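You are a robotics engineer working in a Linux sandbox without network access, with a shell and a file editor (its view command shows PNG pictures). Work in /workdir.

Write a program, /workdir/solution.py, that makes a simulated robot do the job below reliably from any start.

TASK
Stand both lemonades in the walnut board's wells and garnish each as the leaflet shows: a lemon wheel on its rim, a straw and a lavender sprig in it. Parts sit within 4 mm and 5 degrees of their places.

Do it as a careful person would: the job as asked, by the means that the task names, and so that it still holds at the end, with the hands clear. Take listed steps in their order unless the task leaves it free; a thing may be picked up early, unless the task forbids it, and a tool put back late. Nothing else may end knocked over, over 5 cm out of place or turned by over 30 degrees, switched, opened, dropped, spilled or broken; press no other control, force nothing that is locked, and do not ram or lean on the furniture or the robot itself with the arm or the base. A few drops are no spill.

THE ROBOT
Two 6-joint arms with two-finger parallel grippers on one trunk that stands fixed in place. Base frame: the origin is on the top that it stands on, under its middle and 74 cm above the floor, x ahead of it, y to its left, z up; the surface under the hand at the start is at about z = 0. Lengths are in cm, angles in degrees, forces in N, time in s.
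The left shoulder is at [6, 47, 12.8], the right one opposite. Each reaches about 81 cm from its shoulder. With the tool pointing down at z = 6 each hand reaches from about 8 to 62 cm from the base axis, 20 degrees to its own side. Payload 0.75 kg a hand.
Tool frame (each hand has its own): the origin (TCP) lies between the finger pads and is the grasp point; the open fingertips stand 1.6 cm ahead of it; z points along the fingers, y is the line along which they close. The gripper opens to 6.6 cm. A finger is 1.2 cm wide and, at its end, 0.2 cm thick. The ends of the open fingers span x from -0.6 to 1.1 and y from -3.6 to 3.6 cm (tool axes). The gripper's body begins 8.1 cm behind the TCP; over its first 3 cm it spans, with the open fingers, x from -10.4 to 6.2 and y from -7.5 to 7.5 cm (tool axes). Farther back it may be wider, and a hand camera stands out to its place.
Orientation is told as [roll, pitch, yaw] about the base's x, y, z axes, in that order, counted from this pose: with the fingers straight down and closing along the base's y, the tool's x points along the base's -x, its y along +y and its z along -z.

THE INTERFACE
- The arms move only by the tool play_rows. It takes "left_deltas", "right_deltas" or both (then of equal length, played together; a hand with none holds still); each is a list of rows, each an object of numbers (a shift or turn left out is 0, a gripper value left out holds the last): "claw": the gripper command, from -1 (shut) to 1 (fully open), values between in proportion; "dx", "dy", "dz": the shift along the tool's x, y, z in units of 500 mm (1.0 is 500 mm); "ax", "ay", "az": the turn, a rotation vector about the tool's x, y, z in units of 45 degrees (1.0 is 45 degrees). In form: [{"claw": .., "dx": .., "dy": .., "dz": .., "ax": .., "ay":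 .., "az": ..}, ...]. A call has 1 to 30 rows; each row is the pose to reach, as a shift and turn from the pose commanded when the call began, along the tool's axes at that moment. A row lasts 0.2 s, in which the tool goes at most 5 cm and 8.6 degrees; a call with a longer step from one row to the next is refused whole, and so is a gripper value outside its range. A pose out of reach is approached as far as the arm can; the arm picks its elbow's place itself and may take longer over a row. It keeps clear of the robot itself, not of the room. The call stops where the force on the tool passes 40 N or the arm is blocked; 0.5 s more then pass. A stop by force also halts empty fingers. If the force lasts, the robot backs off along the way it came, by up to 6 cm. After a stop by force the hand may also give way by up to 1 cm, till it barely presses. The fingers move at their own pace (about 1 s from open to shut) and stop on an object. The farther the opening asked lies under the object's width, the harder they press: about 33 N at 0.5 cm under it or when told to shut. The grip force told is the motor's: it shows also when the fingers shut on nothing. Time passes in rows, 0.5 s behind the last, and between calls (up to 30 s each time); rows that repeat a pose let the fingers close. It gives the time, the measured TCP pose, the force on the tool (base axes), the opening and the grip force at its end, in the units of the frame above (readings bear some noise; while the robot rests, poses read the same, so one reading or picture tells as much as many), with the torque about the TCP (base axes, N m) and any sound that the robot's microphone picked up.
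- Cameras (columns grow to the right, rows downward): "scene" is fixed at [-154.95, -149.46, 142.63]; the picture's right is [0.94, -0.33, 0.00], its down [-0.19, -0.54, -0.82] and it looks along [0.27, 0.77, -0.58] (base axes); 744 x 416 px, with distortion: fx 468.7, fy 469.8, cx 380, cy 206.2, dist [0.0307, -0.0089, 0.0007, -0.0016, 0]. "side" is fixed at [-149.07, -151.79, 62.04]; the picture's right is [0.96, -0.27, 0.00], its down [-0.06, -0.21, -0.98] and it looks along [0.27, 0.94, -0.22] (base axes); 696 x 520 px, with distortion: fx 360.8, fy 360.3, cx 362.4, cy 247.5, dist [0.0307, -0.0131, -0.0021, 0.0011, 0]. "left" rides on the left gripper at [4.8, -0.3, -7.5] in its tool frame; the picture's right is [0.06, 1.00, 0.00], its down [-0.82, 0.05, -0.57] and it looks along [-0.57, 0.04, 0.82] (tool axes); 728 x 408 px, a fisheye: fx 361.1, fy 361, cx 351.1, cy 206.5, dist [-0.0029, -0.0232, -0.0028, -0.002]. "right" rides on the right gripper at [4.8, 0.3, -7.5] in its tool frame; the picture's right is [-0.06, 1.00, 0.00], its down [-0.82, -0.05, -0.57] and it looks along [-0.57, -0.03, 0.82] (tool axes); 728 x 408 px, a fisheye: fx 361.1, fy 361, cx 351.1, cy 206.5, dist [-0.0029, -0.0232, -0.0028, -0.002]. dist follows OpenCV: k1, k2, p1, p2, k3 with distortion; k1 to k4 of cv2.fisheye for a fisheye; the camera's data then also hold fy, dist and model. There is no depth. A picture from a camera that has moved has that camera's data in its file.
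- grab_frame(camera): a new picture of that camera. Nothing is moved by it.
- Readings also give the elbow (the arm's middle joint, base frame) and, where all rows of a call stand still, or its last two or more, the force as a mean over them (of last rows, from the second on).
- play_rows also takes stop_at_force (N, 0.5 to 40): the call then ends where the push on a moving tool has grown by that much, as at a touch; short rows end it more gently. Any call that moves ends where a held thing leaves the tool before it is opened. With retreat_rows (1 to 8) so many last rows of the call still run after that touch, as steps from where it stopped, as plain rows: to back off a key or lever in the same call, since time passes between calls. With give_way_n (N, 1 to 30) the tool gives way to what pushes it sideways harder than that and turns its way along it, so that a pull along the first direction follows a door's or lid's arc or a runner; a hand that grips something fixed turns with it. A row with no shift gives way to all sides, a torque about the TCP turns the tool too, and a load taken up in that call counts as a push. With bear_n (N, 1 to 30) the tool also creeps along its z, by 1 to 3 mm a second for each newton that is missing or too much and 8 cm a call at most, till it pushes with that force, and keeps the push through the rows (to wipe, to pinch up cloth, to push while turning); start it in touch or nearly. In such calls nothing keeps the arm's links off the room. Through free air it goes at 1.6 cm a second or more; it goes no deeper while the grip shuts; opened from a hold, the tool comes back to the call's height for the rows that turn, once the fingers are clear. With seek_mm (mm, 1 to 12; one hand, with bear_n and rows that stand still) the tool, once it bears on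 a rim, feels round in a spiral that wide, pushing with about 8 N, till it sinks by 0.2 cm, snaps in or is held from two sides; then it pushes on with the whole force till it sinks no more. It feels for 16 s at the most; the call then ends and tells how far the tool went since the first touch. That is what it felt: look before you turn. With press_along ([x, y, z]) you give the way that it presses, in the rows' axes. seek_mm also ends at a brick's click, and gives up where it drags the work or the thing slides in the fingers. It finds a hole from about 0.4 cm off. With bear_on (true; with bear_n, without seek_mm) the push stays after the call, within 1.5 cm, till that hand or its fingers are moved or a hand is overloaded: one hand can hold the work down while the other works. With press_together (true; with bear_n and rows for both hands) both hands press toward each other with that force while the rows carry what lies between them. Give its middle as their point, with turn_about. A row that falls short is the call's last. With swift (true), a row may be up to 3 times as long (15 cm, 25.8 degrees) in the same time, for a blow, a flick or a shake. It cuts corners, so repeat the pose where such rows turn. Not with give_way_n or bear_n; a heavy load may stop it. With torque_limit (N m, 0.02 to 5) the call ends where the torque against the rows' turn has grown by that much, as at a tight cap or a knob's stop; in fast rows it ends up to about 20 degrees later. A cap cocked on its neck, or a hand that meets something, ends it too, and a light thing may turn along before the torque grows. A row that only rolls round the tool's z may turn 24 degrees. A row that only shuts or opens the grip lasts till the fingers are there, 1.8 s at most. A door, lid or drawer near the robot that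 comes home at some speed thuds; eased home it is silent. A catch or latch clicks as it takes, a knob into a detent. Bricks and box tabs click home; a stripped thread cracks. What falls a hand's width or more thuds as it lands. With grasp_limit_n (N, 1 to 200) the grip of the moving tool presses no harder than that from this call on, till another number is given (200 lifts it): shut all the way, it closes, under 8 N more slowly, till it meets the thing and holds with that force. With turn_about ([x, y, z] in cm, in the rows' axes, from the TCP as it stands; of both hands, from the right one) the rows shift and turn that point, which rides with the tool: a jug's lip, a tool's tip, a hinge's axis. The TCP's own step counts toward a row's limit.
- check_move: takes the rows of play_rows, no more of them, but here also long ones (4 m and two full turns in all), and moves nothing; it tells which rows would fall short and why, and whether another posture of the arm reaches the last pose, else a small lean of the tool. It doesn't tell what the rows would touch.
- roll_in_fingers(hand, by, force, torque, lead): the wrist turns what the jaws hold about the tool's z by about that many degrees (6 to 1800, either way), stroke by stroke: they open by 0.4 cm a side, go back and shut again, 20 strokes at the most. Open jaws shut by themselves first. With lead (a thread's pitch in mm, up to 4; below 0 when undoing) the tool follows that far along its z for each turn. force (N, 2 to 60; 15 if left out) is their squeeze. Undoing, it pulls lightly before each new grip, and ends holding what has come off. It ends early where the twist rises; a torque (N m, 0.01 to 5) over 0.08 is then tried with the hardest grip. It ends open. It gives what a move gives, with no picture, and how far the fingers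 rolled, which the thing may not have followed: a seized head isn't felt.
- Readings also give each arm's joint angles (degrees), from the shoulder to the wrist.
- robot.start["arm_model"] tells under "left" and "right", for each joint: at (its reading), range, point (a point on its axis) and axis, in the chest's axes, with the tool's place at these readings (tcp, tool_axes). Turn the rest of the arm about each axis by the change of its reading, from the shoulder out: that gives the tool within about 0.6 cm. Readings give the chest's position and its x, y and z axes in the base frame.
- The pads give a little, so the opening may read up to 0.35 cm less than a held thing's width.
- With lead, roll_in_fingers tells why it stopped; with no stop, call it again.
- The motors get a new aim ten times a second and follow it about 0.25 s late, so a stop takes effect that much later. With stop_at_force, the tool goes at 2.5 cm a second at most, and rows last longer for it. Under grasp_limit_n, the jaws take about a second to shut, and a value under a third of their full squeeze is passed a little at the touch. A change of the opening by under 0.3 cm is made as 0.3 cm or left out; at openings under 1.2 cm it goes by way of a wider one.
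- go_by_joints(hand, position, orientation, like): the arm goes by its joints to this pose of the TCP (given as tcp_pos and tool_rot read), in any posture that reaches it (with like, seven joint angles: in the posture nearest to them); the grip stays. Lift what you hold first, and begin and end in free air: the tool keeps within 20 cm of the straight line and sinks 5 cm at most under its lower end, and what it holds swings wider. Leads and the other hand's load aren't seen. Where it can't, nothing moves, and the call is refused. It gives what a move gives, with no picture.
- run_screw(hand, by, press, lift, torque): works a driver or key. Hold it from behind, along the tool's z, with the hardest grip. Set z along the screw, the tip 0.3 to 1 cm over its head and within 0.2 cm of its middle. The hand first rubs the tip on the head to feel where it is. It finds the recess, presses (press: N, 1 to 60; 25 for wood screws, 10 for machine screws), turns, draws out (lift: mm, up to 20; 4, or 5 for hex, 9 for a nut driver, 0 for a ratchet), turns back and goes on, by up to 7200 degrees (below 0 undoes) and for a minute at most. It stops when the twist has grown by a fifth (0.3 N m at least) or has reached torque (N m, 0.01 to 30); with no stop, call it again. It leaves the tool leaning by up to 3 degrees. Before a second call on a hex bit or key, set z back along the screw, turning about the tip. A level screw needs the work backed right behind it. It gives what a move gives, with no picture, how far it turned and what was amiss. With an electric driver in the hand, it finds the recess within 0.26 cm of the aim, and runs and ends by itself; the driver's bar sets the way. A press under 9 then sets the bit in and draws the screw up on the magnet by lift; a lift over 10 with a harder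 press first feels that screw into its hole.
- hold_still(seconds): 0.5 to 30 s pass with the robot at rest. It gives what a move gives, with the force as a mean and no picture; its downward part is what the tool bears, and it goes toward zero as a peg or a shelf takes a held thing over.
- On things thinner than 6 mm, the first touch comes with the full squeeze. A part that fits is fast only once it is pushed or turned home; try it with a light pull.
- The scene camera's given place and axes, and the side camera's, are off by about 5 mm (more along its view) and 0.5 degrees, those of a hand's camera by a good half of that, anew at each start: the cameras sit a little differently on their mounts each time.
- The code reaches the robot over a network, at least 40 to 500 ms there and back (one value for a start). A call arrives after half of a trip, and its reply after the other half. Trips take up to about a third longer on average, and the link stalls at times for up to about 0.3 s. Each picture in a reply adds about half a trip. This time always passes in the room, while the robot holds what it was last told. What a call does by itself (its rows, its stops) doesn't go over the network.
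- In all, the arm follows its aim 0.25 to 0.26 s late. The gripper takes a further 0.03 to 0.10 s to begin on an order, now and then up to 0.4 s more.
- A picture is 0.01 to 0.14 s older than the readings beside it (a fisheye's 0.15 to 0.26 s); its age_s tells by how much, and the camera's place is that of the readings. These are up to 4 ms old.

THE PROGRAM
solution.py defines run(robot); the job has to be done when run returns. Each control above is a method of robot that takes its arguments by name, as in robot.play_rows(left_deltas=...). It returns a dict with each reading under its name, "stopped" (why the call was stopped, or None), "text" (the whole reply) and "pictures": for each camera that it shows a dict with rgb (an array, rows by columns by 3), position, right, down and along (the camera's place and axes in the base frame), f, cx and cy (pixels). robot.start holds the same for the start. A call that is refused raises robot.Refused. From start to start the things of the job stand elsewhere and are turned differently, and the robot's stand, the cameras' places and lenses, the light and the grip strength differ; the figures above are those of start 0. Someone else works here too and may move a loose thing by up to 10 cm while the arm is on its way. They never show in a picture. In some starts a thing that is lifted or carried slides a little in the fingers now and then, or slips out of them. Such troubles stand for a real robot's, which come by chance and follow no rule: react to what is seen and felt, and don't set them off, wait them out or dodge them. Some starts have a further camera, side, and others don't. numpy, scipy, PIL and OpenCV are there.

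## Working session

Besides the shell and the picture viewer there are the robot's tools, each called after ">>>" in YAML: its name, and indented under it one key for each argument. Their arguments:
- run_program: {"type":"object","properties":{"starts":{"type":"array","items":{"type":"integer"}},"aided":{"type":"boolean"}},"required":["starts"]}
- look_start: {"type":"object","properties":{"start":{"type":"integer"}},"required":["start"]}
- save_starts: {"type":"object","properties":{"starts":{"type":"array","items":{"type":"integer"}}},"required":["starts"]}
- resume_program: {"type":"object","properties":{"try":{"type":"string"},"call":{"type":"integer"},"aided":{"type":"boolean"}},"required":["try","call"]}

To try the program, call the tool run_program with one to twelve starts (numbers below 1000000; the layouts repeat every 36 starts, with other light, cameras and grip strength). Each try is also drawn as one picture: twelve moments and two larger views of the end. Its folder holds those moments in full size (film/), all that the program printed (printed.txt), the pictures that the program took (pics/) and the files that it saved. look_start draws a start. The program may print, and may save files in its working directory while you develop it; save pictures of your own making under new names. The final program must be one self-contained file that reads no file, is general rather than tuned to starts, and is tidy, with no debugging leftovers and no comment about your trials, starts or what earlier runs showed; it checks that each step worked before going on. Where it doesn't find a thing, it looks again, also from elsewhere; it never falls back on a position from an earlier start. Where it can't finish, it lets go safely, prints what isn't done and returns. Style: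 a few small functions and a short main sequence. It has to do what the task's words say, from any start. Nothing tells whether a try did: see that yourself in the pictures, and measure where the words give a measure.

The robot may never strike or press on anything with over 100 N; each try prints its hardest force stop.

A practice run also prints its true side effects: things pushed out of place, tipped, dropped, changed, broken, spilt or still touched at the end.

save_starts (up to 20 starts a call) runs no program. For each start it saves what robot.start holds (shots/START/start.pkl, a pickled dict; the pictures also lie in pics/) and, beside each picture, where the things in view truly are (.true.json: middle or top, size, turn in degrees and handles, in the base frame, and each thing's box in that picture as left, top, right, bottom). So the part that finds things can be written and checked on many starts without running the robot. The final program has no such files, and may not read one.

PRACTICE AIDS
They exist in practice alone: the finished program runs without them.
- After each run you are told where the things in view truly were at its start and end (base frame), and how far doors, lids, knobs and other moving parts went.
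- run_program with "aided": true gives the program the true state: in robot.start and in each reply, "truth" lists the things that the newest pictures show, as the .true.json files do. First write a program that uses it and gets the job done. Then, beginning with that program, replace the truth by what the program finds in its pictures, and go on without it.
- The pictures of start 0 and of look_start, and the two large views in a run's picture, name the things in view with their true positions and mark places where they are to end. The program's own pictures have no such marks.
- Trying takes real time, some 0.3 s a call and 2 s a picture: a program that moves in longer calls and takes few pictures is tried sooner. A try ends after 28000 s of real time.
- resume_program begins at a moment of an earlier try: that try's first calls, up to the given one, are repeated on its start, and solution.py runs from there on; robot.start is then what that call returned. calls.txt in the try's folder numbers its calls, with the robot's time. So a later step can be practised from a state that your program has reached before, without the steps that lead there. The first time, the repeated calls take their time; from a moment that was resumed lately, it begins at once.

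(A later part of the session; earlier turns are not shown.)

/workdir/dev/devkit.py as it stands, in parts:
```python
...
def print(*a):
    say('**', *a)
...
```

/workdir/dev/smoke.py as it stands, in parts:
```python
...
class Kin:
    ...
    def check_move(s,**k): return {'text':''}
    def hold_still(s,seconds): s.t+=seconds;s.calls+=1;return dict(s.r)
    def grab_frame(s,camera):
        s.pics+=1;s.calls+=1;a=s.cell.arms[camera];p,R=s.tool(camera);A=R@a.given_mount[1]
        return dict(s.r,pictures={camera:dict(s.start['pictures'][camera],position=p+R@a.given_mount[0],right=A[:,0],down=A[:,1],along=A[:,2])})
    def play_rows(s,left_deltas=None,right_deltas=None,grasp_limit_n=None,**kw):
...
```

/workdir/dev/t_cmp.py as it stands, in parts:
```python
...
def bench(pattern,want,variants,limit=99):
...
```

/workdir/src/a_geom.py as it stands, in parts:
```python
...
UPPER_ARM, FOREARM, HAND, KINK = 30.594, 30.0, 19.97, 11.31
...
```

View /tmp/v.png

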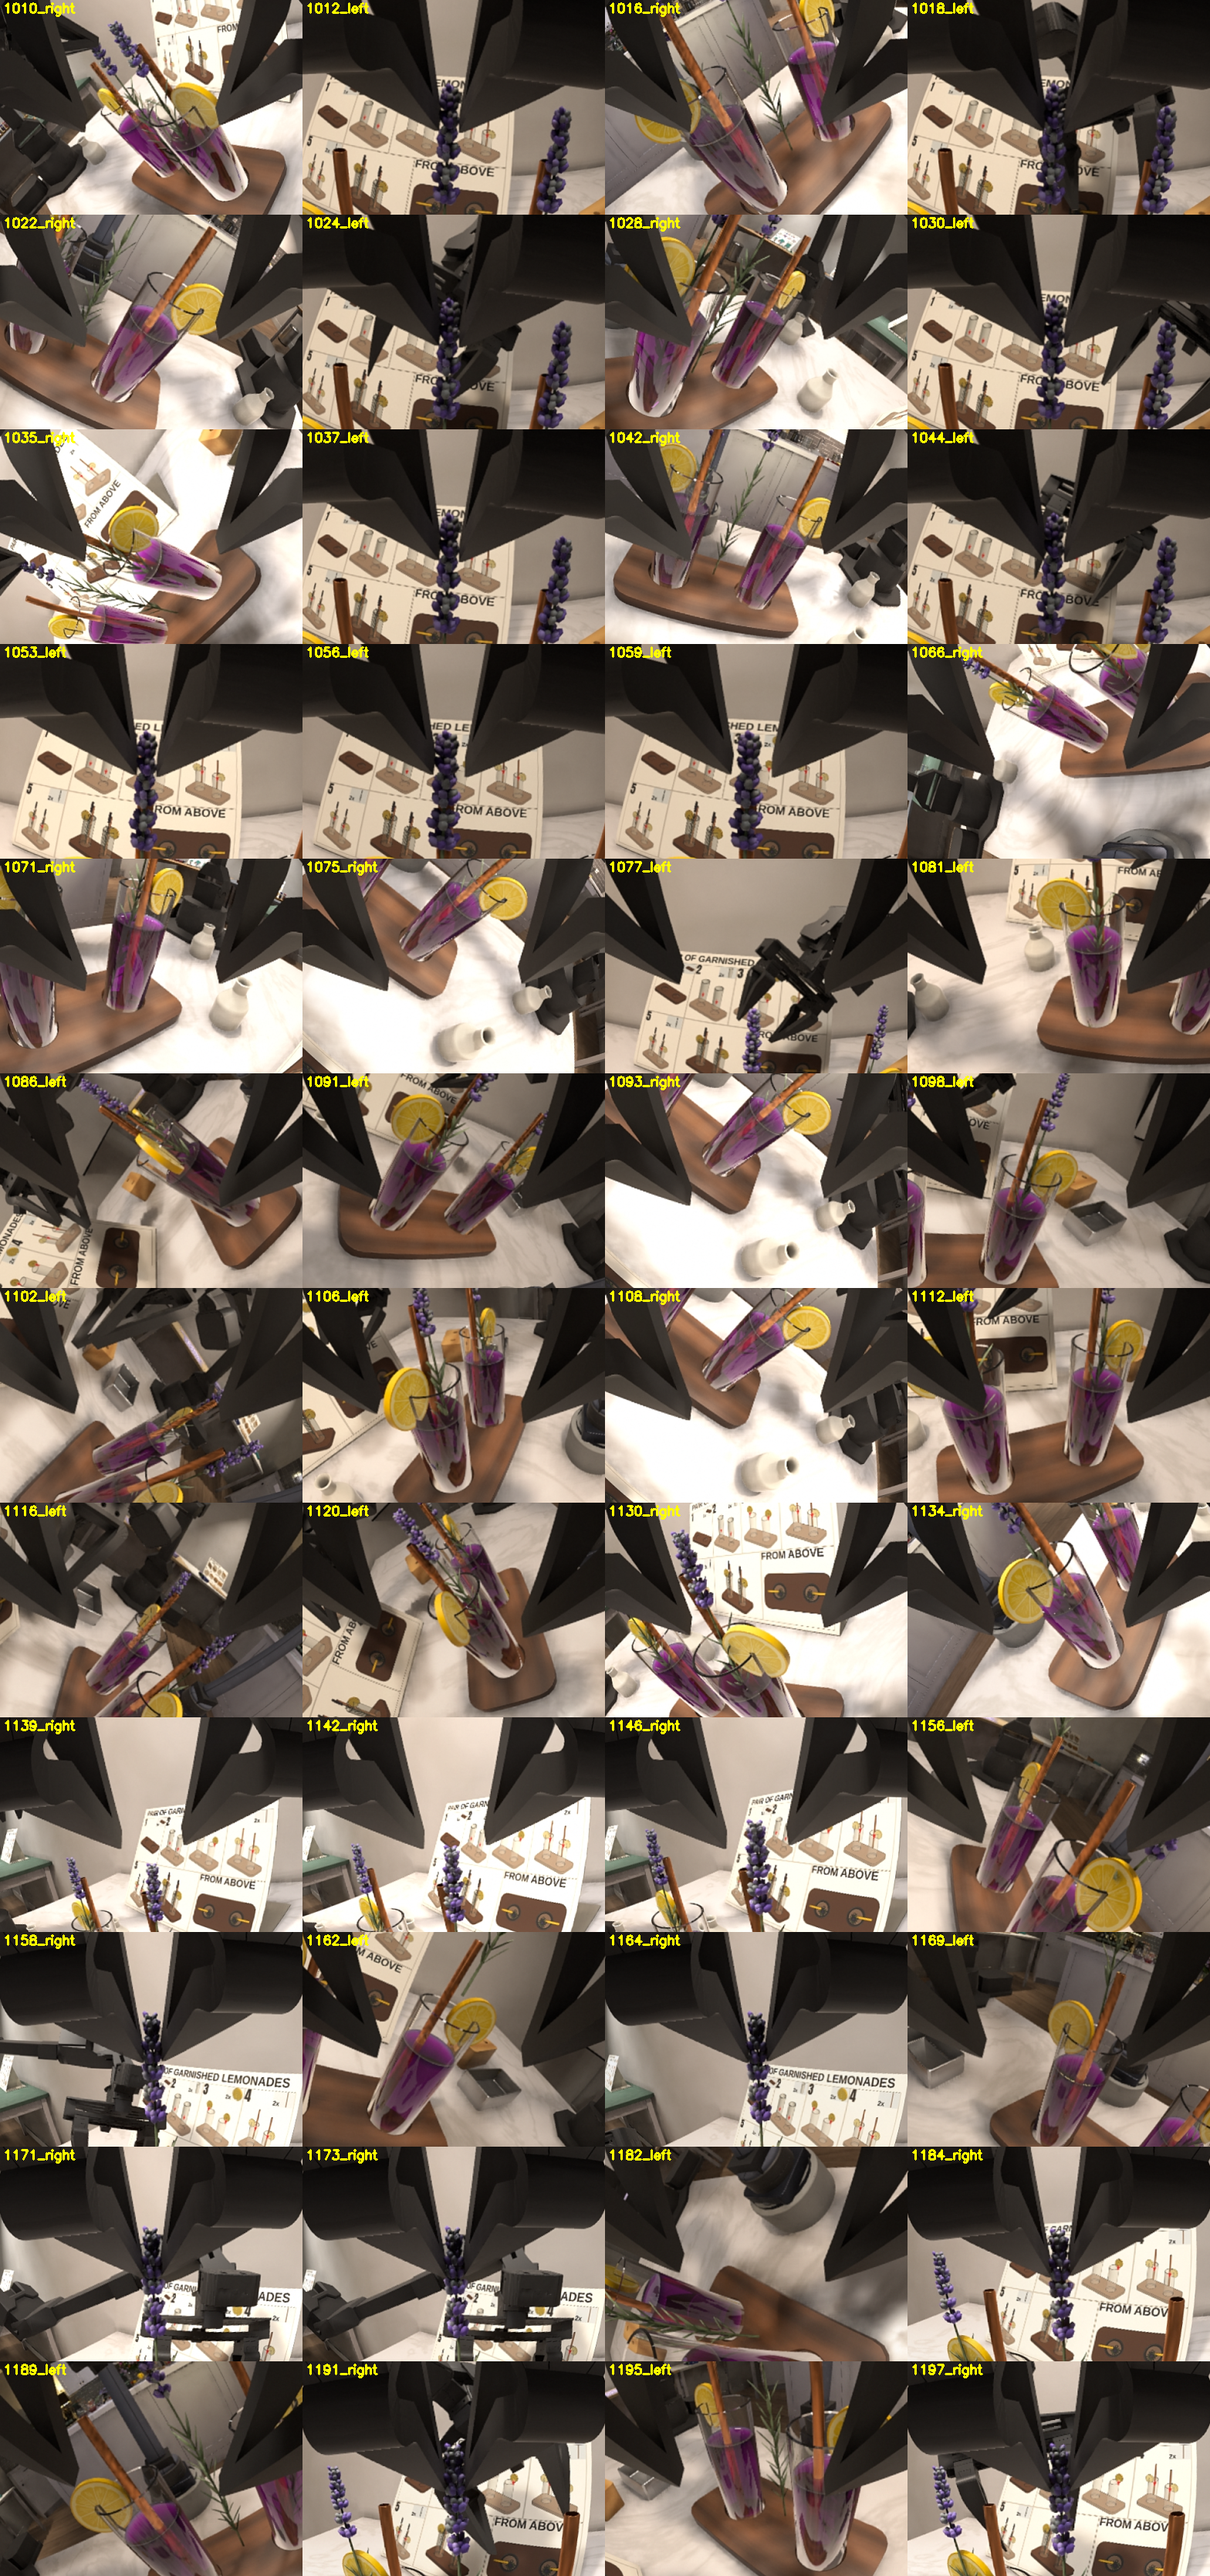

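```bash
cd /workdir; cat dev/mk.sh; cat dev/lab10.py | head -70; for s in 40 52 48; do echo == $s; cat runs/048_start$s/printed.txt; wc -l runs/048_start$s/calls.txt; done
cat > dev/grips.py <<'EOF'
import sys,glob
run=sys.argv[1]
calls=[l.split() for l in open(f'/workdir/runs/{run}/calls.txt') if l.split() and l.split()[0].isdigit()]
pics=sorted((f.split('/')[-1][:-4] for f in glob.glob(f'/workdir/runs/{run}/pics/*.png') if not f.split('/')[-1].startswith('000')),key=lambda f:int(f.split('_')[0]))
k=0;out=[];t0=0
for c in calls:
    n,t,name=int(c[0]),float(c[1]),c[3]
    if name=='grab_frame':
        out.append(f'[{n}:{pics[k] if k<len(pics) else "?"}]');k+=1
    elif name=='play_rows': out.append(f'p{t-t0:.1f}')
    elif name=='check_move': out.append('c')
    t0=t
    if n<int(sys.argv[2]): out=[]
print(k,len(pics));print(' '.join(out))
EOF
python3 dev/grips.py 048_start40 590
```

```text
#!/bin/bash
# usage: mk.sh [final | lab.py try call]  -> solution.py, with the dev kit unless final
cd /workdir
if [ "$1" = final ]; then cat src/[a-z]_*.py > solution.py; else cat src/[a-z]_*.py ${1:+dev/$1} dev/devkit.py > solution.py; fi
if [ -n "$2" ]; then echo "SNAP = $(grep "^($3," runs/$2/snaps.txt | tail -1)" >> solution.py; fi
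python3 -m py_compile solution.py


def assemble(cell):
    def raw(arm, gaps, force=None):
        rows = [{"claw": float(np.clip(2 * g / OPEN - 1, -1, 1))} for g in gaps]
        arm.read(arm.call("play_rows", **{arm.hand + "_deltas": rows}, **({"grasp_limit_n": force} if force else {})))
        return '%.2f/%.1f%s' % (arm.gap, arm.squeeze, '!' if arm.reply['stopped'] else '')
    def wait(arm, s=0.5):
        arm.read(arm.call('hold_still', seconds=s)); return '%.2f/%.1f' % (arm.gap, arm.squeeze)
    def series(arm, kind, schemes, reps):
        home = arm.pose; up = unit(np.array(CTX['fit'].things[0].R[:, 2]))
        for rep in range(reps):
            for start, cmd, limit in schemes:
                raw(arm, [start] * 2, 200); a = raw(arm, [cmd] * 8, limit); say('GRIP', kind.__name__, start, cmd, limit, a, wait(arm, 1))
            raw(arm, [3] * 2, 200)
            arm.move(backed(shifted(home, RANDOM.uniform(-.3, .3) * up), RANDOM.uniform(-.15, .15)), step=.5)
    class Done(Exception): pass
    old = Arm.grip
    S = [(3, 0, 1), (3, 0, 1.5), (3, 0, 2), (2.9, 0, 1), (2.9, 0, 2), (2.8, 0, 2), (1.75, 0, 1), (1.75, 0, 2), (3, .75, 200), (3, .68, 200), (1.75, .75, 200), (3, .75, 8), (3, .75, 15)]
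    W = [(3, 0, 1.5), (3, 0, 3), (3, 0, 4), (3, 0, 5), (3.1, 0, 3), (2.9, 0, 3)]
    for kind, schemes, reps in ((Sprig, S, 6), (Wheel, W, 4)):
        arm = cell.arms[kind.HAND]
        def grip(s, *gaps, force=None):
            if not force: return old(s, *gaps)
            series(s, kind, schemes, reps); s.move(backed(s.pose, 8), step=.8); raise Done
        Arm.grip = grip
        for well in (0, 1): cell.placed[Glass, well] = cell.seat(Glass, well)
        try: pick(cell, kind, 0)
        except Done: pass
        Arm.grip = old
    cell.placed.clear(); assemble.__code__ = (lambda cell: None).__code__
== 40
943 runs/048_start40/calls.txt
== 52
the right lavender sprig is not in its place
1098 runs/048_start52/calls.txt
== 48
the lemon wheel has slipped out of the fingers
the lavender sprig has slipped out of the fingers
the right lavender sprig is not in its place
1120 runs/048_start48/calls.txt
211 211
p2.9 p2.6 p2.9 [594:651_right] p5.1 p3.3 p2.1 c p3.0 [601:658_left] c p4.2 p4.1 [606:663_left] c p4.0 p4.1 [611:668_left] [613:671_right] c p3.2 p1.7 c p5.5 [620:678_right] c p3.8 [624:682_right] p2.6 c p5.2 [629:687_right] p2.4 p1.5 [633:691_right] p2.1 [636:694_right] p1.9 p1.6 p3.0 p3.5 c p5.6 p2.1 p1.4 c p3.6 [648:707_left] [650:709_right] c p5.6 [654:713_left] [656:715_right] c p4.7 p4.6 [661:720_left] [663:722_right] c p6.3 p6.2 [668:727_left] [670:729_right] c p2.6 [674:733_left] [676:735_right] c p4.1 p4.0 [681:741_left] [683:743_right] c p5.1 p3.8 p2.5 p1.4 p6.0 p3.2 p3.3 [693:753_right] p4.7 p3.4 p2.1 c p3.6 [700:760_left] c p5.3 [704:764_left] c p4.2 [708:768_left] [710:770_right] c p3.4 p1.8 c p4.2 [717:778_left] c p5.2 [721:782_left] p2.3 c p4.5 [726:787_left] p2.5 [729:790_left] p2.1 [732:793_left] p2.2 p3.2 p4.4 c p5.7 p2.0 c p3.6 [742:803_right] [744:805_left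] c p6.0 [748:809_right] [750:811_left] c p4.3 [754:816_right] [756:818_left] c p5.3 [760:822_right] [762:824_left] c p2.8 [766:828_right] [768:830_left] c p2.8 [772:834_right] [774:836_left] c p6.3 p3.6 p2.7 p6.1 p1.4 p2.7 p2.8 p2.9 [785:847_left] p2.1 [788:850_left] p2.7 [791:853_left] p5.1 p3.2 p2.1 c p3.4 [798:861_right] c p4.6 [802:865_right] c p3.3 [806:869_right] [808:871_left] c p6.2 p1.7 c p4.6 [815:878_left] c p4.6 [819:882_left] p2.3 c p3.0 [824:887_left] p2.4 [827:890_left] p2.2 [830:893_left] p1.9 p2.7 p4.4 c p5.1 p2.0 c p3.4 [840:904_right] [842:906_left] c p5.8 [846:910_right] [848:912_left] c p3.1 [852:916_right] [854:918_left] c p4.0 [858:922_right] [860:924_left] c p2.4 [864:928_right] [866:930_left] c p4.2 p4.2 [871:935_right] [873:937_left] c p3.8 p3.9 p2.5 p1.4 p1.5 p5.9 p1.5 p2.4 p2.9 p2.8 [886:951_left] p2.1 [889:954_left] p3.1 [892:957_left] p4.9 p3.3 p2.0 c p4.1 [899:964_right] c p5.1 [903:968_right] c p4.6 p4.5 [908:973_right] [910:975_left] c p4.1 [914:979_left] c p5.6 [918:983_left] c p3.1 [922:987_left] [924:989_right] c p5.4 [928:993_left] c p5.5 p5.4 [933:999_left] c p3.4 [937:1003_left] [939:1005_right] c p5.3 c p6.4
```

```bash
cd /workdir; cat > solution.py <<'EOF'
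def run(robot):
    def show(tag, r):
        print(tag, r["left_finger_gap"], r["left_gripper_force"], r["left_ft_force"], r.get("stopped"), r.get("text", "")[-200:] if tag == "grip" else "")
    show("start", robot.start)
    rows = [{"claw": 2 * 0.75 / 6.6 - 1}] * 8
    show("grip", robot.play_rows(left_deltas=rows, grasp_limit_n=200))
    for _ in range(3):
        show("wait", robot.hold_still(seconds=1))
EOF
grep -n "^OPEN\|OPEN =" src/*.py
```

```text
src/a_geom.py:28:OPEN = 6.6
```

>>> resume_program:
  try: "048_start40"
  call: 831

```text
start 40: the program ran to its end; ended at 1564 s after 4 calls; force stops 0; side effects: gn sprig2 broken; gn sprig2 is still touched; picture: runs/049_start40/film.png
truly, at the start (base frame, cm): walnut serving board middle [16.5, 2.7, 0.9], turned -104.0 degrees; slim lemonade glass middle [13.7, 22.0, 7.5], turned -62.0 degrees; slit lemon wheel middle [10.4, -20.9, 3.2], turned 3.0 degrees; copper straw middle [24.1, -21.2, 10.6], turned -84.0 degrees; cut lavender sprig middle [28.0, 18.3, 11.2], turned -88.0 degrees; slim lemonade glass middle [2.0, 30.1, 7.5], turned -107.0 degrees; slit lemon wheel middle [10.7, -26.5, 3.2], turned 3.0 degrees; copper straw middle [24.7, -26.7, 10.6], turned -84.0 degrees; cut lavender sprig middle [37.5, 23.4, 11.2], turned -56.0 degrees; leaflet middle [44.3, -8.6, 13.3], turned -97.0 degrees; white bud vase middle [27.2, 20.8, 3.5], turned -87.0 degrees; white bud vase middle [35.3, 24.7, 3.5], turned -54.0 degrees; bamboo straw holder middle [24.4, -24.0, 2.5], turned -84.0 degrees; steel garnish dish middle [13.9, -23.6, 1.8], turned -87.0 degrees
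truly, at the end (base frame, cm): walnut serving board middle [16.5, 2.7, 0.9], turned -104.0 degrees; slim lemonade glass middle [15.1, -3.0, 8.3], turned -65.0 degrees; slit lemon wheel middle [18.4, 11.2, 15.4], turned 76.0 degrees; copper straw middle [15.8, -2.7, 12.0], turned -67.0 degrees; cut lavender sprig middle [14.3, -2.1, 13.5], turned -55.0 degrees; slim lemonade glass middle [17.8, 8.5, 8.3], turned -38.0 degrees; slit lemon wheel middle [14.5, -5.7, 15.4], turned 76.0 degrees; copper straw middle [18.1, 7.9, 12.0], turned -56.0 degrees; cut lavender sprig middle [37.6, 23.4, 11.2], turned -57.0 degrees; white bud vase middle [35.3, 24.7, 3.5], turned -54.0 degrees; white bud vase middle [27.2, 20.8, 3.5], turned -87.0 degrees; leaflet middle [44.3, -8.6, 13.3], turned -97.0 degrees; bamboo straw holder middle [24.4, -24.0, 2.5], turned -84.0 degrees; steel garnish dish middle [13.9, -23.6, 1.8], turned -87.0 degrees
start 2.99 0.2 [0.2, 1.8, -0.7] None 
grip 0.87 14.3 [0.5, -0.3, 0.4] None 3]
right_elbow: [-6.09, -55.0, 39.71]
left joints allow a turn about the tool's z of: [210.0, -130.0]
chest position: [0.02, 0.0, 12.81]
chest axes: [[1.0, 0.0, 0.0], [0.0, 1.0, 0.0], [0.0, 0.0, 1.0]]
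wait 0.87 14.4 [0.7, 0.2, 0.5] None 
wait 0.87 14.3 [-0.6, 0.0, 0.2] None 
wait 0.87 14.0 [0.0, 0.3, -0.7] None
```

```bash
cd /workdir; cat > dev/bench.py <<'EOF'
import numpy as np
def run(robot):
    R = np.random.default_rng(SEED)
    def raw(gaps, force=None, **move):
        rows = [dict(claw=float(np.clip(2 * g / 6.6 - 1, -1, 1)), **move) for g in gaps]
        r = robot.play_rows(**{HAND + "_deltas": rows}, **({"grasp_limit_n": force} if force else {}))
        return '%.2f/%.1f%s' % (r[HAND + "_finger_gap"], r[HAND + "_gripper_force"], '!' if r['stopped'] else '')
    def wait(s=0.5):
        r = robot.hold_still(seconds=s)
        return '%.2f/%.1f' % (r[HAND + "_finger_gap"], r[HAND + "_gripper_force"])
    at, out = np.zeros(3), []
    for rep in range(REPS):
        out.append(scheme(raw, wait))
        raw([3] * 4)
        to = R.uniform(-1, 1, 3) * [0.3, 0.15, 0.2]
        raw([3] * 3, **dict(zip(("dx", "dy", "dz"), ((to - at) / 50).tolist())))
        at = to
    print(*out, sep=" | ")
EOF
cat > dev/bn.sh <<'EOF'
#!/bin/bash
# bn.sh hand reps 'body of scheme(raw, wait)'
cd /workdir; { cat dev/bench.py; echo "HAND, REPS, SEED = '$1', $2, ${4:-0}"; echo "def scheme(raw, wait):"; echo -e "    $3"; } > solution.py; python3 -m py_compile solution.py
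EOF
chmod +x dev/bn.sh; dev/bn.sh left 30 'raw([3.3]*4); raw([2.8]*4); return raw([0]*8, 2)'
```

```text
(no output)
```

>>> resume_program:
  try: "048_start40"
  call: 831

```text
start 40: the program ran to its end; ended at 1873 s after 150 calls; force stops 0; side effects: gn sprig2 broken; picture: runs/050_start40/film.png
truly, at the start (base frame, cm): walnut serving board middle [16.5, 2.7, 0.9], turned -104.0 degrees; slim lemonade glass middle [13.7, 22.0, 7.5], turned -62.0 degrees; slit lemon wheel middle [10.4, -20.9, 3.2], turned 3.0 degrees; copper straw middle [24.1, -21.2, 10.6], turned -84.0 degrees; cut lavender sprig middle [28.0, 18.3, 11.2], turned -88.0 degrees; slim lemonade glass middle [2.0, 30.1, 7.5], turned -107.0 degrees; slit lemon wheel middle [10.7, -26.5, 3.2], turned 3.0 degrees; copper straw middle [24.7, -26.7, 10.6], turned -84.0 degrees; cut lavender sprig middle [37.5, 23.4, 11.2], turned -56.0 degrees; leaflet middle [44.3, -8.6, 13.3], turned -97.0 degrees; white bud vase middle [27.2, 20.8, 3.5], turned -87.0 degrees; white bud vase middle [35.3, 24.7, 3.5], turned -54.0 degrees; bamboo straw holder middle [24.4, -24.0, 2.5], turned -84.0 degrees; steel garnish dish middle [13.9, -23.6, 1.8], turned -87.0 degrees
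truly, at the end (base frame, cm): walnut serving board middle [16.5, 2.7, 0.9], turned -104.0 degrees; slim lemonade glass middle [15.1, -3.0, 8.3], turned -65.0 degrees; slit lemon wheel middle [18.4, 11.2, 15.4], turned 76.0 degrees; copper straw middle [15.8, -2.7, 12.0], turned -67.0 degrees; cut lavender sprig middle [14.3, -2.1, 13.5], turned -55.0 degrees; slim lemonade glass middle [17.8, 8.5, 8.3], turned -38.0 degrees; slit lemon wheel middle [14.5, -5.7, 15.4], turned 76.0 degrees; copper straw middle [18.1, 7.9, 12.0], turned -56.0 degrees; cut lavender sprig middle [37.5, 23.5, 11.1], turned -23.0 degrees; white bud vase middle [35.3, 24.7, 3.5], turned -54.0 degrees; white bud vase middle [27.2, 20.8, 3.5], turned -87.0 degrees; leaflet middle [44.3, -8.6, 13.3], turned -97.0 degrees; bamboo straw holder middle [24.4, -24.0, 2.5], turned -84.0 degrees; steel garnish dish middle [13.9, -23.6, 1.8], turned -87.0 degrees
0.84/19.8 | 0.87/12.2 | 0.84/13.5 | 0.84/11.8 | 0.90/4.4 | 0.84/11.5 | 0.96/0.9 | 0.75/21.8 | 0.75/22.6 | 0.81/15.9 | 1.07/2.0 | 1.01/2.1 | 0.87/11.6 | 0.75/22.6 | 0.81/15.7 | 0.84/11.9 | 0.84/11.3 | 0.75/22.8 | 0.96/0.5 | 0.75/22.4 | 0.81/15.8 | 0.84/11.9 | 0.84/11.8 | 0.75/22.6 | 0.75/22.8 | 0.81/15.1 | 0.84/11.7 | 0.90/4.1 | 0.87/3.2 | 0.84/14.2
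```

```bash
cd /workdir; ls dev; grep -h "GRIP\|SERIES\|STEP" runs/046_start8/printed.txt | cut -c1-260 | head -70
```

```text
ba_fit.py
ba_lens.py
ba_match.py
bench.py
bn.sh
cache.py
data.py
devkit.py
ex_body.py
ex_fric.py
grips.py
judge.py
lab1.py
lab10.py
lab2.py
lab3.py
lab4.py
lab5.py
lab6.py
lab7.py
lab8.py
lab9.py
lib.py
mk.sh
mkrel.py
rec.py
sheet.py
smoke.py
story.py
strip.py
sub.py
t_alpha.py
t_alpha2.py
t_alpha3.py
t_body.py
t_body2.py
t_body3.py
t_body4.py
t_body5.py
t_cmp.py
t_dirs.py
t_falls.py
t_grasp.py
t_head.py
t_insp.py
t_lean.py
t_play.py
t_rel.py
t_rel2.py
t_side.py
t_side2.py
t_station.py
t_survey.py
tools_layout.py
```

```bash
cd /workdir; for r in 047_start20 047_start30; do echo $r; grep -h "GRIP Sprig" runs/$r/printed.txt | awk '{for(i=1;i<=NF;i++) if($i=="GRIP"){k=$(i+2)" "$(i+3)" "$(i+4); a[k]=a[k]" "$(i+5)}} END{for(k in a) print k":"a[k]}' | sort; done; ls runs | grep -i "04[45]"; cat dev/lab9.py | head -50
```

```text
047_start20
047_start30
044_start11
045_start1
045_start15
045_start19
045_start20
045_start26
045_start30
045_start31
045_start32
045_start34
045_start5
045_start7
045_start8


def _stances(arm, held, thing, spins, way, obstacles, whim=0, _old=stances):
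    if spins is not Sprig.SIDES: return _old(arm, held, thing, spins, way, obstacles, whim)
    out = []
    for dev in (0, 8, 16, 24, 32, 40, 48):
        out += [(c + 0.3 * dev, t) for c, t in _old(arm, held, thing, np.array([270 + dev, 270 - dev]), way, obstacles, whim)]
    return sorted(out, key=lambda x: x[0])[:3]
stances = _stances
Sprig.DROP = 0.2


def across(held, view):
    cells = grid((-1.5, -1.3), (1.5, 1.3), 0.02)
    points = held.place(19.3 * Z) + cells[..., :1] * Y + cells[..., 1:] * held.R[:, 2]
    px = view.pixels(view.tool[0] + points @ view.tool[1].T)
    w = view.at('bloom', px).mean(1); w = np.maximum(w - 0.15, 0)
    pts = held.place(16.9 * Z) + cells[..., :1] * Y + 0.4 * cells[..., 1:] * held.R[:, 2]
    c = view.at('copper', view.pixels(view.tool[0] + pts @ view.tool[1].T)).mean(1) > 0.4
    return w @ cells[:, 0, 0] / w.sum(), (cells[c, 0, 0].min() + cells[c, 0, 0].max()) / 2 if c.any() else np.nan


def lab(cell):
    arm = cell.arms['left']; well = LAB_WELL
    pick(cell, Sprig, well)
    def experiment(cell, arm):
        held, t = arm.held, arm.held.carried(*arm.tool); p0, R0 = arm.tool; pose0 = arm.pose
        reach = cell.placed[Straw, well].place(20 * Z) - t.place(0 * Z)
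        say('dev', wrap(arm.pose[3] - bearing(reach)), 'pose', arm.pose, 'lean', np.degrees(t.R[:2, 2]))
        REC.append(dict(tag='cage', views=[], held=_td(held), log=[]));log = REC[-1]['log']
        arm.held = None
        def see(text):
            v = arm.look(); a, s = across(held, v); c = (arm.tool[0] - p0) @ R0[:, 1]; T = true_one('Sprig', t.place(11 * Z)); S = true_one('Straw', t.place(11 * Z))
            log.append(dict(_vd(v), text=text, t=CTX['t']))
            say(f'{text:8s} gap {arm.gap:.2f} N {arm.reply["left_gripper_force"]:.1f} hand {c:5.2f} head {a:5.2f} abs {a + c:5.2f} straw {s + c:5.2f} | {T["centre"]} t{T["tilt"]} y{T["yaw"]} | {S["centre"]} t{S["tilt"]}')
            return T['tilt']
        see('held')
        arm.grip(1.35); see('first'); arm.call('hold_still', seconds=3); see('later')
        arm.grip(1.75); see('open'); arm.call('hold_still', seconds=3); see('later')
        for c in (0.06, 0.12, 0.18, 0.24, 0.3, 0.2, 0.1, 0, -0.06, -0.12, -0.18, -0.24, -0.3, -0.2, -0.1, 0):
            arm.grip(1.35)
            arm.settle(shifted(pose0, c * R0[:, 1]), 0.04, tries=3, step=0.3); see('snug')
            arm.grip(1.75); see('open'); arm.call('hold_still', seconds=3)
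            if see('later') > 6: break
        arm.held = held
    globals()['let_go'] = experiment
    place(cell, arm, well)
LAB_WELL = 0
```

```bash
cd /workdir; wc runs/046_start8/printed.txt runs/047_start*/printed.txt; ls runs/046_start8 runs/047_start20; tail -40 runs/046_start8/printed.txt | cut -c1-300; echo; tail -30 runs/047_start20/printed.txt | cut -c1-200
```

```text
 10  37 326 runs/046_start8/printed.txt
  0   0   0 runs/047_start20/printed.txt
  0   0   0 runs/047_start30/printed.txt
 10  37 326 total
runs/046_start8:
calls.txt
film
film.png
out.txt
pics
printed.txt
rec.pkl
solution.py

runs/047_start20:
calls.txt
film
film.png
out.txt
pics
printed.txt
rec.pkl
solution.py
CRASH  838  1637 p41  Traceback (most recent call last):
  File "solution.py", line 1806, in run
    _run(Spy(robot)); say('JOB END')
    ~~~~^^^^^^^^^^^^
  File "solution.py", line 1639, in run
    assemble(cell)
    ~~~~~~~~^^^^^^
  File "solution.py", line 1687, in assemble
    raise RuntimeError('end')
RuntimeError: end
```

```bash
cd /workdir; grep -v "^$" runs/046_start8/out.txt | tail -48 | cut -c1-330; for r in 047_start20 047_start30; do echo $r; grep -h "GRIP Sprig" runs/$r/out.txt | awk '{for(i=1;i<=NF;i++) if($i=="GRIP"){k=$(i+2)" "$(i+3)" "$(i+4); a[k]=a[k]" "$(i+5)}} END{for(k in a) print k":"a[k]}' | sort; done
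```

```text
 662  1284 p41  NOLIM Straw 0.6 0.67/18.7(2.2s) 0.67/18.7 0.67/19.4 | open 1.07/0.1(1.8s)
 667  1293 p41  NOLIM Straw 0.5 0.67/19.7(2.2s) 0.67/19.7 0.67/19.7 | open 0.96/0.0(1.6s)
 672  1303 p41  NOLIM Straw 0.4 0.67/19.9(2.4s) 0.67/19.7 0.67/19.8 | open 0.96/0.1(1.6s)
 677  1312 p41  NOLIM Straw 0.7 0.70/0.0(1.8s) 0.70/0.1 0.70/0.1 | open 1.22/0.1(1.7s)
 682  1321 p41  NOLIM Straw 0.6 0.63/0.2(2.0s) 0.63/0.0 0.63/0.1 | open 1.11/0.0(1.9s)
 687  1330 p41  NOLIM Straw 0.5 0.52/2.0(2.0s) 0.52/2.2 0.52/2.2 | open 1.04/0.0(1.8s)
 692  1340 p41  NOLIM Straw 0.4 0.41/24.6(2.1s) 0.41/24.8 0.41/24.6 | open 0.81/0.0(1.8s)
 697  1350 p41  NOLIM Straw 0.7 0.59/0.0(2.0s) 0.59/0.1 0.59/0.1 | open 1.18/0.1(1.8s)
 702  1359 p41  NOLIM Straw 0.6 0.59/0.0(1.9s) 0.59/0.1 0.59/0.1 | open 1.11/0.1(1.8s)
 707  1368 p41  NOLIM Straw 0.5 0.59/0.0(1.9s) 0.59/0.0 0.59/0.0 | open 1.00/0.0(1.6s)
 712  1377 p41  NOLIM Straw 0.4 0.44/1.0(1.8s) 0.44/0.7 0.44/0.9 | open 0.89/0.0(1.8s)
 716  1384 p41  NEAR  Straw 0.6 0.55/0.2(1.7s) 0.55/0.2 0.55/0.1
 720  1392 p41  NEAR  Straw 0.5 0.55/0.1(1.8s) 0.55/0.1 0.55/0.0
 724  1399 p41  NEAR  Straw 0.6 0.70/0.1(1.8s) 0.70/0.0 0.70/0.1
 728  1406 p41  NEAR  Straw 0.5 0.59/0.0(1.8s) 0.59/0.1 0.59/0.0
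 732  1413 p41  NEAR  Straw 0.6 0.59/0.0(1.7s) 0.59/0.1 0.59/0.0
 736  1420 p41  NEAR  Straw 0.5 0.55/0.0(1.8s) 0.55/0.1 0.55/0.0
 741  1430 p41  LIM   Straw 3 1 0.33/13.3(2.8s) 0.33/12.8 0.33/12.6 0.33/13.2
 746  1441 p41  LIM   Straw 3 8 0.33/12.6(3.6s) 0.33/13.2 0.33/13.1 0.33/13.0
 751  1450 p41  LIM   Straw 1.75 1 0.33/13.4(2.1s) 0.33/12.7 0.33/12.7 0.33/13.0
 756  1463 p41  LIM   Straw 6.6 8 0.37/12.6(5.5s) 0.37/12.7 0.37/12.9 0.37/12.6
 761  1473 p41  LIM   Straw 3 1 0.41/13.0(2.9s) 0.41/13.1 0.41/13.5 0.41/12.9
 766  1483 p41  LIM   Straw 3 8 0.33/12.6(3.6s) 0.33/13.1 0.33/12.7 0.33/13.0
 771  1492 p41  LIM   Straw 1.75 1 0.33/13.0(2.1s) 0.33/13.1 0.33/13.2 0.33/13.2
 776  1505 p41  LIM   Straw 6.6 8 0.33/13.3(5.6s) 0.33/12.9 0.33/12.7 0.33/13.4
 781  1514 p41  LIM   Straw 3 1 0.33/12.5(2.7s) 0.33/12.8 0.33/12.5 0.33/12.6
 786  1525 p41  LIM   Straw 3 8 0.33/12.6(3.8s) 0.33/12.4 0.33/13.0 0.33/12.7
 791  1534 p41  LIM   Straw 1.75 1 0.33/13.4(2.3s) 0.33/12.5 0.33/12.7 0.33/13.3
 796  1548 p41  LIM   Straw 6.6 8 0.33/13.0(5.9s) 0.33/13.2 0.33/13.5 0.33/13.1
 801  1557 p41  LIM   Straw 3 1 0.33/12.8(2.9s) 0.33/13.1 0.33/12.5 0.33/13.0
 806  1568 p41  LIM   Straw 3 8 0.33/13.0(3.8s) 0.33/13.5 0.33/13.4 0.33/12.8
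 811  1577 p41  LIM   Straw 1.75 1 0.33/12.8(2.1s) 0.33/12.7 0.33/12.9 0.33/12.1
 816  1590 p41  LIM   Straw 6.6 8 0.33/12.7(5.4s) 0.33/12.9 0.33/12.8 0.33/13.2
 821  1600 p41  LIM   Straw 3 1 0.33/12.6(2.9s) 0.33/13.1 0.33/12.9 0.33/12.9
 826  1610 p41  LIM   Straw 3 8 0.33/12.6(3.8s) 0.33/13.1 0.33/13.5 0.33/12.7
 831  1619 p41  LIM   Straw 1.75 1 0.33/13.1(2.1s) 0.33/12.8 0.33/13.3 0.33/13.4
 836  1632 p41  LIM   Straw 6.6 8 0.33/12.5(5.6s) 0.33/13.3 0.33/12.7 0.33/13.1
 838  1637 p41  Traceback (most recent call last):
  File "solution.py", line 1806, in run
    _run(Spy(robot)); say('JOB END')
    ~~~~^^^^^^^^^^^^
  File "solution.py", line 1639, in run
    assemble(cell)
    ~~~~~~~~^^^^^^
  File "solution.py", line 1687, in assemble
    raise RuntimeError('end')
RuntimeError: end
 838  1637 p41  real 919 s cpu 54
047_start20
1.75 0 1: 1.05/0.3 0.94/3.3 1.05/0.4 0.94/3.4 0.74/23.3 0.78/22.8
1.75 0 2: 0.82/23.6 0.86/11.4 0.94/4.2 0.86/11.4 0.74/23.7 0.86/5.0
1.75 0.75 200: 0.86/6.9 0.86/5.6 0.90/6.8 0.90/5.5 0.78/18.4 0.82/15.7
2.8 0 2: 0.94/3.7 0.90/4.4 0.94/4.4 0.90/4.2 0.90/3.1 0.90/3.2
2.9 0 1: 1.05/0.8 1.01/0.5 1.01/1.8 1.01/0.5 0.74/23.3 0.94/0.8
2.9 0 2: 0.90/4.9 0.86/10.9 0.86/12.1 0.86/11.1 0.82/16.1 0.78/17.2
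3 0 1.5: 0.94/3.7 0.94/4.2 0.94/3.7 0.94/3.8 0.74/23.6 0.74/23.1
3 0 1: 0.94/3.2 0.94/3.5 0.86/16.9 0.94/3.6 0.74/22.9 0.78/22.2
3 0 2: 0.94/4.5 0.90/5.0 0.97/3.2 0.90/4.4 0.74/23.1 0.74/23.1
3 0.68 200: 0.86/19.8 0.86/12.0 0.86/17.9 0.86/14.4 0.78/18.2 0.82/15.9
3 0.75 15: 0.86/12.5 0.86/11.4 0.90/5.7 0.90/5.8 0.82/14.6 0.78/16.1
3 0.75 200: 0.86/11.8 0.86/6.3 0.86/10.6 0.90/5.6 0.86/4.5 0.86/4.3
3 0.75 8: 0.90/5.0 0.90/4.5 0.86/18.6 0.90/4.0 0.78/18.3 0.82/16.5
047_start30
1.75 0 1: 0.86/11.5 0.79/23.4 0.90/3.8 0.86/12.6 0.83/13.4 0.94/3.3
1.75 0 2: 0.79/23.5 0.86/11.8 0.86/3.9 0.86/11.8 0.83/12.7 0.86/12.3
1.75 0.75 200: 0.83/15.0 0.83/14.8 0.79/16.6 0.79/15.7 0.79/18.3 0.86/15.7
2.8 0 2: 0.94/2.6 0.90/4.6 0.90/3.6 0.94/2.4 0.90/1.5 0.90/4.6
2.9 0 1: 1.04/0.5 1.01/0.2 0.97/1.2 0.79/14.7 0.79/14.5 0.86/12.9
2.9 0 2: 0.79/23.7 0.86/11.6 0.86/15.0 0.83/12.8 0.83/12.4 0.97/1.4
3 0 1.5: 0.90/4.2 0.90/3.8 0.97/1.5 0.86/3.9 0.90/3.5 0.94/3.4
3 0 1: 0.83/24.1 0.90/3.4 0.83/22.9 0.76/22.6 0.90/3.3 0.94/3.3
3 0 2: 0.90/3.7 0.90/4.5 0.86/11.2 0.86/4.7 0.86/4.7 0.90/4.0
3 0.68 200: 0.83/15.0 0.83/16.9 0.79/16.7 0.79/16.7 0.79/17.5 0.83/17.1
3 0.75 15: 0.86/11.1 0.86/10.8 0.79/15.5 0.79/17.3 0.79/17.1 0.86/14.5
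3 0.75 200: 0.86/13.5 0.83/17.5 0.79/18.2 0.83/17.2 0.79/20.7 0.86/14.9
3 0.75 8: 0.86/13.1 0.86/13.7 0.79/16.4 0.79/16.7 0.79/17.0 0.86/15.1
```

```bash
cd /workdir; grep "Sprig\|Wheel" runs/046_start8/out.txt | grep "NOLIM\|NEAR\|LIM\|STEP" | cut -c16-150 | head -110
```

```text
 NOLIM Sprig 1.05 1.07/1.5(2.0s) 1.04/1.0 1.04/2.0 | open 1.55/0.0(1.8s)
 NOLIM Sprig 0.95 1.04/3.1(1.8s) 1.04/3.2 1.04/2.7 | open 1.44/0.1(1.7s)
 NOLIM Sprig 0.85 0.89/7.8(2.2s) 0.89/8.4 0.89/8.0 | open 1.37/0.1(1.8s)
 NOLIM Sprig 0.75 0.89/10.1(2.2s) 0.89/9.8 0.89/10.6 | open 1.26/0.1(1.6s)
 NOLIM Sprig 1.05 1.07/0.1(1.8s) 1.07/0.6 1.07/0.3 | open 1.59/0.1(1.6s)
 NOLIM Sprig 0.95 0.81/21.5(1.8s) 0.81/21.7 0.81/21.7 | open 1.41/0.2(1.8s)
 NOLIM Sprig 0.85 1.00/1.7(2.0s) 0.93/13.9 1.26/0.0 | open 1.41/0.0(1.8s)
 NOLIM Sprig 0.75 0.89/10.9(1.8s) 0.89/11.3 0.85/10.2 | open 1.26/0.1(1.6s)
 NOLIM Sprig 1.05 1.07/0.4(1.8s) 1.07/0.2 1.07/0.3 | open 1.55/0.0(1.6s)
 NOLIM Sprig 0.95 0.96/1.0(1.9s) 0.96/1.4 0.96/1.4 | open 1.48/0.0(1.8s)
 NOLIM Sprig 0.85 0.89/3.8(2.0s) 0.89/3.4 0.89/3.9 | open 1.41/0.1(1.6s)
 NOLIM Sprig 0.75 0.89/9.5(2.0s) 0.89/9.2 0.89/9.4 | open 1.26/0.1(1.6s)
 NEAR  Sprig 0.95 0.96/1.8(2.3s) 0.96/2.5 0.96/2.1
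 NEAR  Sprig 0.85 1.04/3.6(1.7s) 0.89/10.1 0.89/9.2
 NEAR  Sprig 0.95 0.81/20.9(1.3s) 0.85/21.4 0.81/21.5
 NEAR  Sprig 0.85 1.00/2.0(2.0s) 0.89/12.6 0.93/13.2
 NEAR  Sprig 0.95 0.96/1.5(1.8s) 0.96/1.3 0.96/2.1
 NEAR  Sprig 0.85 0.93/14.0(2.1s) 1.26/0.3 0.85/12.7
 LIM   Sprig 3 1 0.89/4.3(2.4s) 0.89/4.3 0.89/4.1 0.89/4.5
 LIM   Sprig 3 8 0.89/4.7(3.9s) 0.89/4.9 0.89/4.5 0.89/4.5
 LIM   Sprig 1.75 1 0.81/22.0(1.5s) 0.89/4.4 0.89/4.1 0.89/4.1
 LIM   Sprig 6.6 8 0.93/2.2(6.2s) 0.93/2.8 0.93/2.2 0.93/2.7
 LIM   Sprig 3 1 0.81/19.8(2.4s) 0.89/4.5 0.89/4.2 0.89/4.8
 LIM   Sprig 3 8 0.93/2.2(3.8s) 0.93/2.5 0.93/3.3 0.93/2.5
 LIM   Sprig 1.75 1 0.85/9.5(1.7s) 0.85/9.5 0.85/9.3 0.85/9.1
 LIM   Sprig 6.6 8 0.93/2.7(6.0s) 0.93/2.6 0.93/1.5 0.93/2.6
 LIM   Sprig 3 1 0.81/20.8(2.4s) 0.96/3.3 0.93/2.4 0.93/2.8
 LIM   Sprig 3 8 0.93/2.8(3.9s) 0.93/3.0 0.93/3.0 0.93/2.8
 LIM   Sprig 1.75 1 0.85/9.8(1.6s) 0.85/9.7 0.85/8.9 0.85/9.6
 LIM   Sprig 6.6 8 0.89/4.8(6.2s) 0.89/4.2 0.89/4.3 0.89/4.2
 LIM   Sprig 3 1 0.93/3.9(2.2s) 0.93/3.2 0.93/3.3 0.93/2.9
 LIM   Sprig 3 8 0.96/3.1(3.8s) 0.93/2.6 0.93/3.2 0.93/2.4
 LIM   Sprig 1.75 1 0.85/9.4(1.6s) 0.85/9.4 0.85/8.7 0.85/9.2
 LIM   Sprig 6.6 8 1.00/2.7(6.0s) 0.85/13.0 0.85/12.6 0.85/12.9
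 LIM   Sprig 3 1 0.81/20.4(2.4s) 0.89/4.3 0.89/4.9 0.89/4.1
 LIM   Sprig 3 8 0.89/4.7(3.9s) 0.89/4.2 0.89/4.4 0.89/4.3
 LIM   Sprig 1.75 1 0.85/18.0(2.1s) 0.85/17.6 0.85/16.9 0.85/17.6
 LIM   Sprig 6.6 8 0.89/4.9(6.2s) 0.89/4.7 0.89/4.9 0.89/4.8
 NOLIM Wheel 0.6 0.63/0.1(1.8s) 0.63/0.1 0.63/0.0 | open 1.11/0.0(1.8s)
 NOLIM Wheel 0.5 0.52/1.5(2.0s) 0.52/1.7 0.52/1.1 | open 1.04/0.0(1.6s)
 NOLIM Wheel 0.42 0.30/21.4(2.2s) 0.30/20.7 0.30/21.2 | open 0.96/0.1(1.6s)
 NOLIM Wheel 0.35 0.37/0.8(2.0s) 0.37/0.4 0.37/0.2 | open 0.96/0.0(1.8s)
 NOLIM Wheel 0.6 0.70/0.2(2.0s) 0.70/0.1 0.70/0.1 | open 1.11/0.0(1.8s)
 NOLIM Wheel 0.5 0.59/0.2(2.0s) 0.59/0.0 0.59/0.1 | open 1.00/0.1(1.8s)
 NOLIM Wheel 0.42 0.41/0.1(2.0s) 0.41/0.1 0.41/0.0 | open 0.96/0.1(2.0s)
 NOLIM Wheel 0.35 0.37/0.5(6.4s) 0.37/0.9 0.37/0.6 | open 0.96/0.2(1.8s)
 NOLIM Wheel 0.6 0.70/0.1(2.0s) 0.70/0.0 0.70/0.1 | open 1.11/0.2(1.8s)
 NOLIM Wheel 0.5 0.59/0.0(1.9s) 0.59/0.0 0.59/0.2 | open 1.00/0.0(1.8s)
 NOLIM Wheel 0.42 0.41/0.0(2.0s) 0.41/0.0 0.41/0.0 | open 1.00/0.1(1.8s)
 NOLIM Wheel 0.35 0.41/0.0(1.9s) 0.41/0.0 0.41/0.0 | open 0.78/0.2(1.8s)
 NEAR  Wheel 0.5 0.55/0.1(1.8s) 0.55/0.1 0.55/0.1
 NEAR  Wheel 0.42 0.37/0.5(1.8s) 0.37/0.3 0.37/0.6
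 NEAR  Wheel 0.5 0.55/0.0(1.8s) 0.55/0.0 0.55/0.0
 NEAR  Wheel 0.42 0.52/0.0(1.8s) 0.52/0.0 0.52/0.0
 NEAR  Wheel 0.5 0.59/0.0(1.9s) 0.59/0.0 0.59/0.0
 NEAR  Wheel 0.42 0.41/0.1(2.2s) 0.41/0.0 0.41/0.1
 LIM   Wheel 3 1 0.33/5.6(3.1s) 0.33/5.7 0.33/6.2 0.33/5.5
 LIM   Wheel 3 8 0.33/5.9(4.1s) 0.33/5.7 0.33/5.9 0.33/5.6
 LIM   Wheel 1.75 1 0.33/5.7(2.1s) 0.33/5.6 0.33/5.7 0.33/4.9
 LIM   Wheel 6.6 8 0.33/5.5(6.5s) 0.33/5.6 0.33/5.8 0.33/5.8
 LIM   Wheel 3 1 0.33/5.4(3.1s) 0.33/6.1 0.33/5.8 0.33/5.4
 LIM   Wheel 3 8 0.33/5.4(4.0s) 0.33/5.5 0.33/6.0 0.33/5.9
 LIM   Wheel 1.75 1 0.33/5.9(2.5s) 0.33/6.4 0.33/5.6 0.33/6.1
 LIM   Wheel 6.6 8 0.33/6.3(6.4s) 0.33/5.6 0.33/5.4 0.33/6.1
 LIM   Wheel 3 1 0.33/5.8(2.8s) 0.33/5.4 0.33/5.9 0.33/5.8
 LIM   Wheel 3 8 0.33/4.4(3.9s) 0.33/3.9 0.33/4.4 0.33/4.3
 LIM   Wheel 1.75 1 0.30/6.4(2.3s) 0.30/6.2 0.30/5.9 0.30/6.2
 LIM   Wheel 6.6 8 0.30/6.3(6.4s) 0.30/5.6 0.30/6.0 0.30/6.0
 LIM   Wheel 3 1 0.30/5.7(3.1s) 0.30/5.9 0.30/5.6 0.30/5.7
 LIM   Wheel 3 8 0.33/4.3(4.0s) 0.33/5.0 0.33/4.7 0.33/5.0
 LIM   Wheel 1.75 1 0.30/6.5(2.4s) 0.30/6.3 0.30/6.2 0.30/6.0
 LIM   Wheel 6.6 8 0.33/3.5(6.2s) 0.33/3.3 0.33/3.6 0.33/3.4
 LIM   Wheel 3 1 0.30/6.2(3.1s) 0.30/5.6 0.30/6.1 0.30/5.4
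 LIM   Wheel 3 8 0.30/6.1(4.0s) 0.30/5.4 0.30/6.3 0.30/5.8
 LIM   Wheel 1.75 1 0.30/5.2(2.1s) 0.30/5.8 0.30/5.4 0.30/5.2
 LIM   Wheel 6.6 8 0.30/5.7(6.6s) 0.30/6.2 0.30/5.9 0.30/6.1
```

```bash
cd /workdir; cat > solution.py <<'EOF'
import numpy as np
def run(robot):
    def fmt(r): return '%.2f:%.2f/%.1f' % (r["time_s"] - t0, r["left_finger_gap"], r["left_gripper_force"])
    def raw(gaps, force=None, **move):
        rows = [dict(claw=float(np.clip(2 * g / 6.6 - 1, -1, 1)), **move) for g in gaps]
        return robot.play_rows(left_deltas=rows, **({"grasp_limit_n": force} if force else {}))
    r = robot.check_move(left_deltas=[{"dx": 0.0}]); print(list(r), r["text"][:300])
    poll = (lambda: robot.check_move(left_deltas=[{"dx": 0.0}])) if "left_finger_gap" in r else (lambda: robot.grab_frame(camera="left"))
    s = 1
    for start, cmd, limit in ((4, 0, 2), (4, 0, 5), (4, 0.9, 5), (4.5, 0.75, 200)):
        t0 = raw([start] * 4, 200)["time_s"]; s = -s
        out = [fmt(raw([cmd], limit, dx=s * 0.002))]
        out += [fmt(poll()) for _ in range(14)]
        print(start, cmd, limit, *out)
    raw([3] * 4, 200)
EOF
```

```text
(no output)
```

>>> resume_program:
  try: "048_start40"
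  call: 831

```text
start 40: the program crashed; ended at 1561 s after 4 calls; force stops 0; side effects: gn sprig2 broken; gn sprig2 is still touched; picture: runs/051_start40/film.png
truly, at the start (base frame, cm): walnut serving board middle [16.5, 2.7, 0.9], turned -104.0 degrees; slim lemonade glass middle [13.7, 22.0, 7.5], turned -62.0 degrees; slit lemon wheel middle [10.4, -20.9, 3.2], turned 3.0 degrees; copper straw middle [24.1, -21.2, 10.6], turned -84.0 degrees; cut lavender sprig middle [28.0, 18.3, 11.2], turned -88.0 degrees; slim lemonade glass middle [2.0, 30.1, 7.5], turned -107.0 degrees; slit lemon wheel middle [10.7, -26.5, 3.2], turned 3.0 degrees; copper straw middle [24.7, -26.7, 10.6], turned -84.0 degrees; cut lavender sprig middle [37.5, 23.4, 11.2], turned -56.0 degrees; leaflet middle [44.3, -8.6, 13.3], turned -97.0 degrees; white bud vase middle [27.2, 20.8, 3.5], turned -87.0 degrees; white bud vase middle [35.3, 24.7, 3.5], turned -54.0 degrees; bamboo straw holder middle [24.4, -24.0, 2.5], turned -84.0 degrees; steel garnish dish middle [13.9, -23.6, 1.8], turned -87.0 degrees
truly, at the end (base frame, cm): walnut serving board middle [16.5, 2.7, 0.9], turned -104.0 degrees; slim lemonade glass middle [15.1, -3.0, 8.3], turned -65.0 degrees; slit lemon wheel middle [18.4, 11.2, 15.4], turned 76.0 degrees; copper straw middle [15.8, -2.7, 12.0], turned -67.0 degrees; cut lavender sprig middle [14.3, -2.1, 13.5], turned -55.0 degrees; slim lemonade glass middle [17.8, 8.5, 8.3], turned -38.0 degrees; slit lemon wheel middle [14.5, -5.7, 15.4], turned 76.0 degrees; copper straw middle [18.1, 7.9, 12.0], turned -56.0 degrees; cut lavender sprig middle [37.6, 23.5, 11.2], turned -57.0 degrees; white bud vase middle [35.3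, 24.7, 3.5], turned -54.0 degrees; white bud vase middle [27.2, 20.8, 3.5], turned -87.0 degrees; leaflet middle [44.3, -8.6, 13.3], turned -97.0 degrees; bamboo straw holder middle [24.4, -24.0, 2.5], turned -84.0 degrees; steel garnish dish middle [13.9, -23.6, 1.8], turned -87.0 degrees
['stopped', 'text', 'every row is in reach', 'pictures'] every row is in reach
Traceback (most recent call last):
  File "solution.py", line 13, in run
    out += [fmt(poll()) for _ in range(14)]
            ~~~^^^^^^^^
  File "solution.py", line 3, in fmt
    def fmt(r): return '%.2f:%.2f/%.1f' % (r["time_s"] - t0, r["left_finger_gap"], r["left_gripper_force"])
                                           ~^^^^^^^^^^
KeyError: 'time_s'
```

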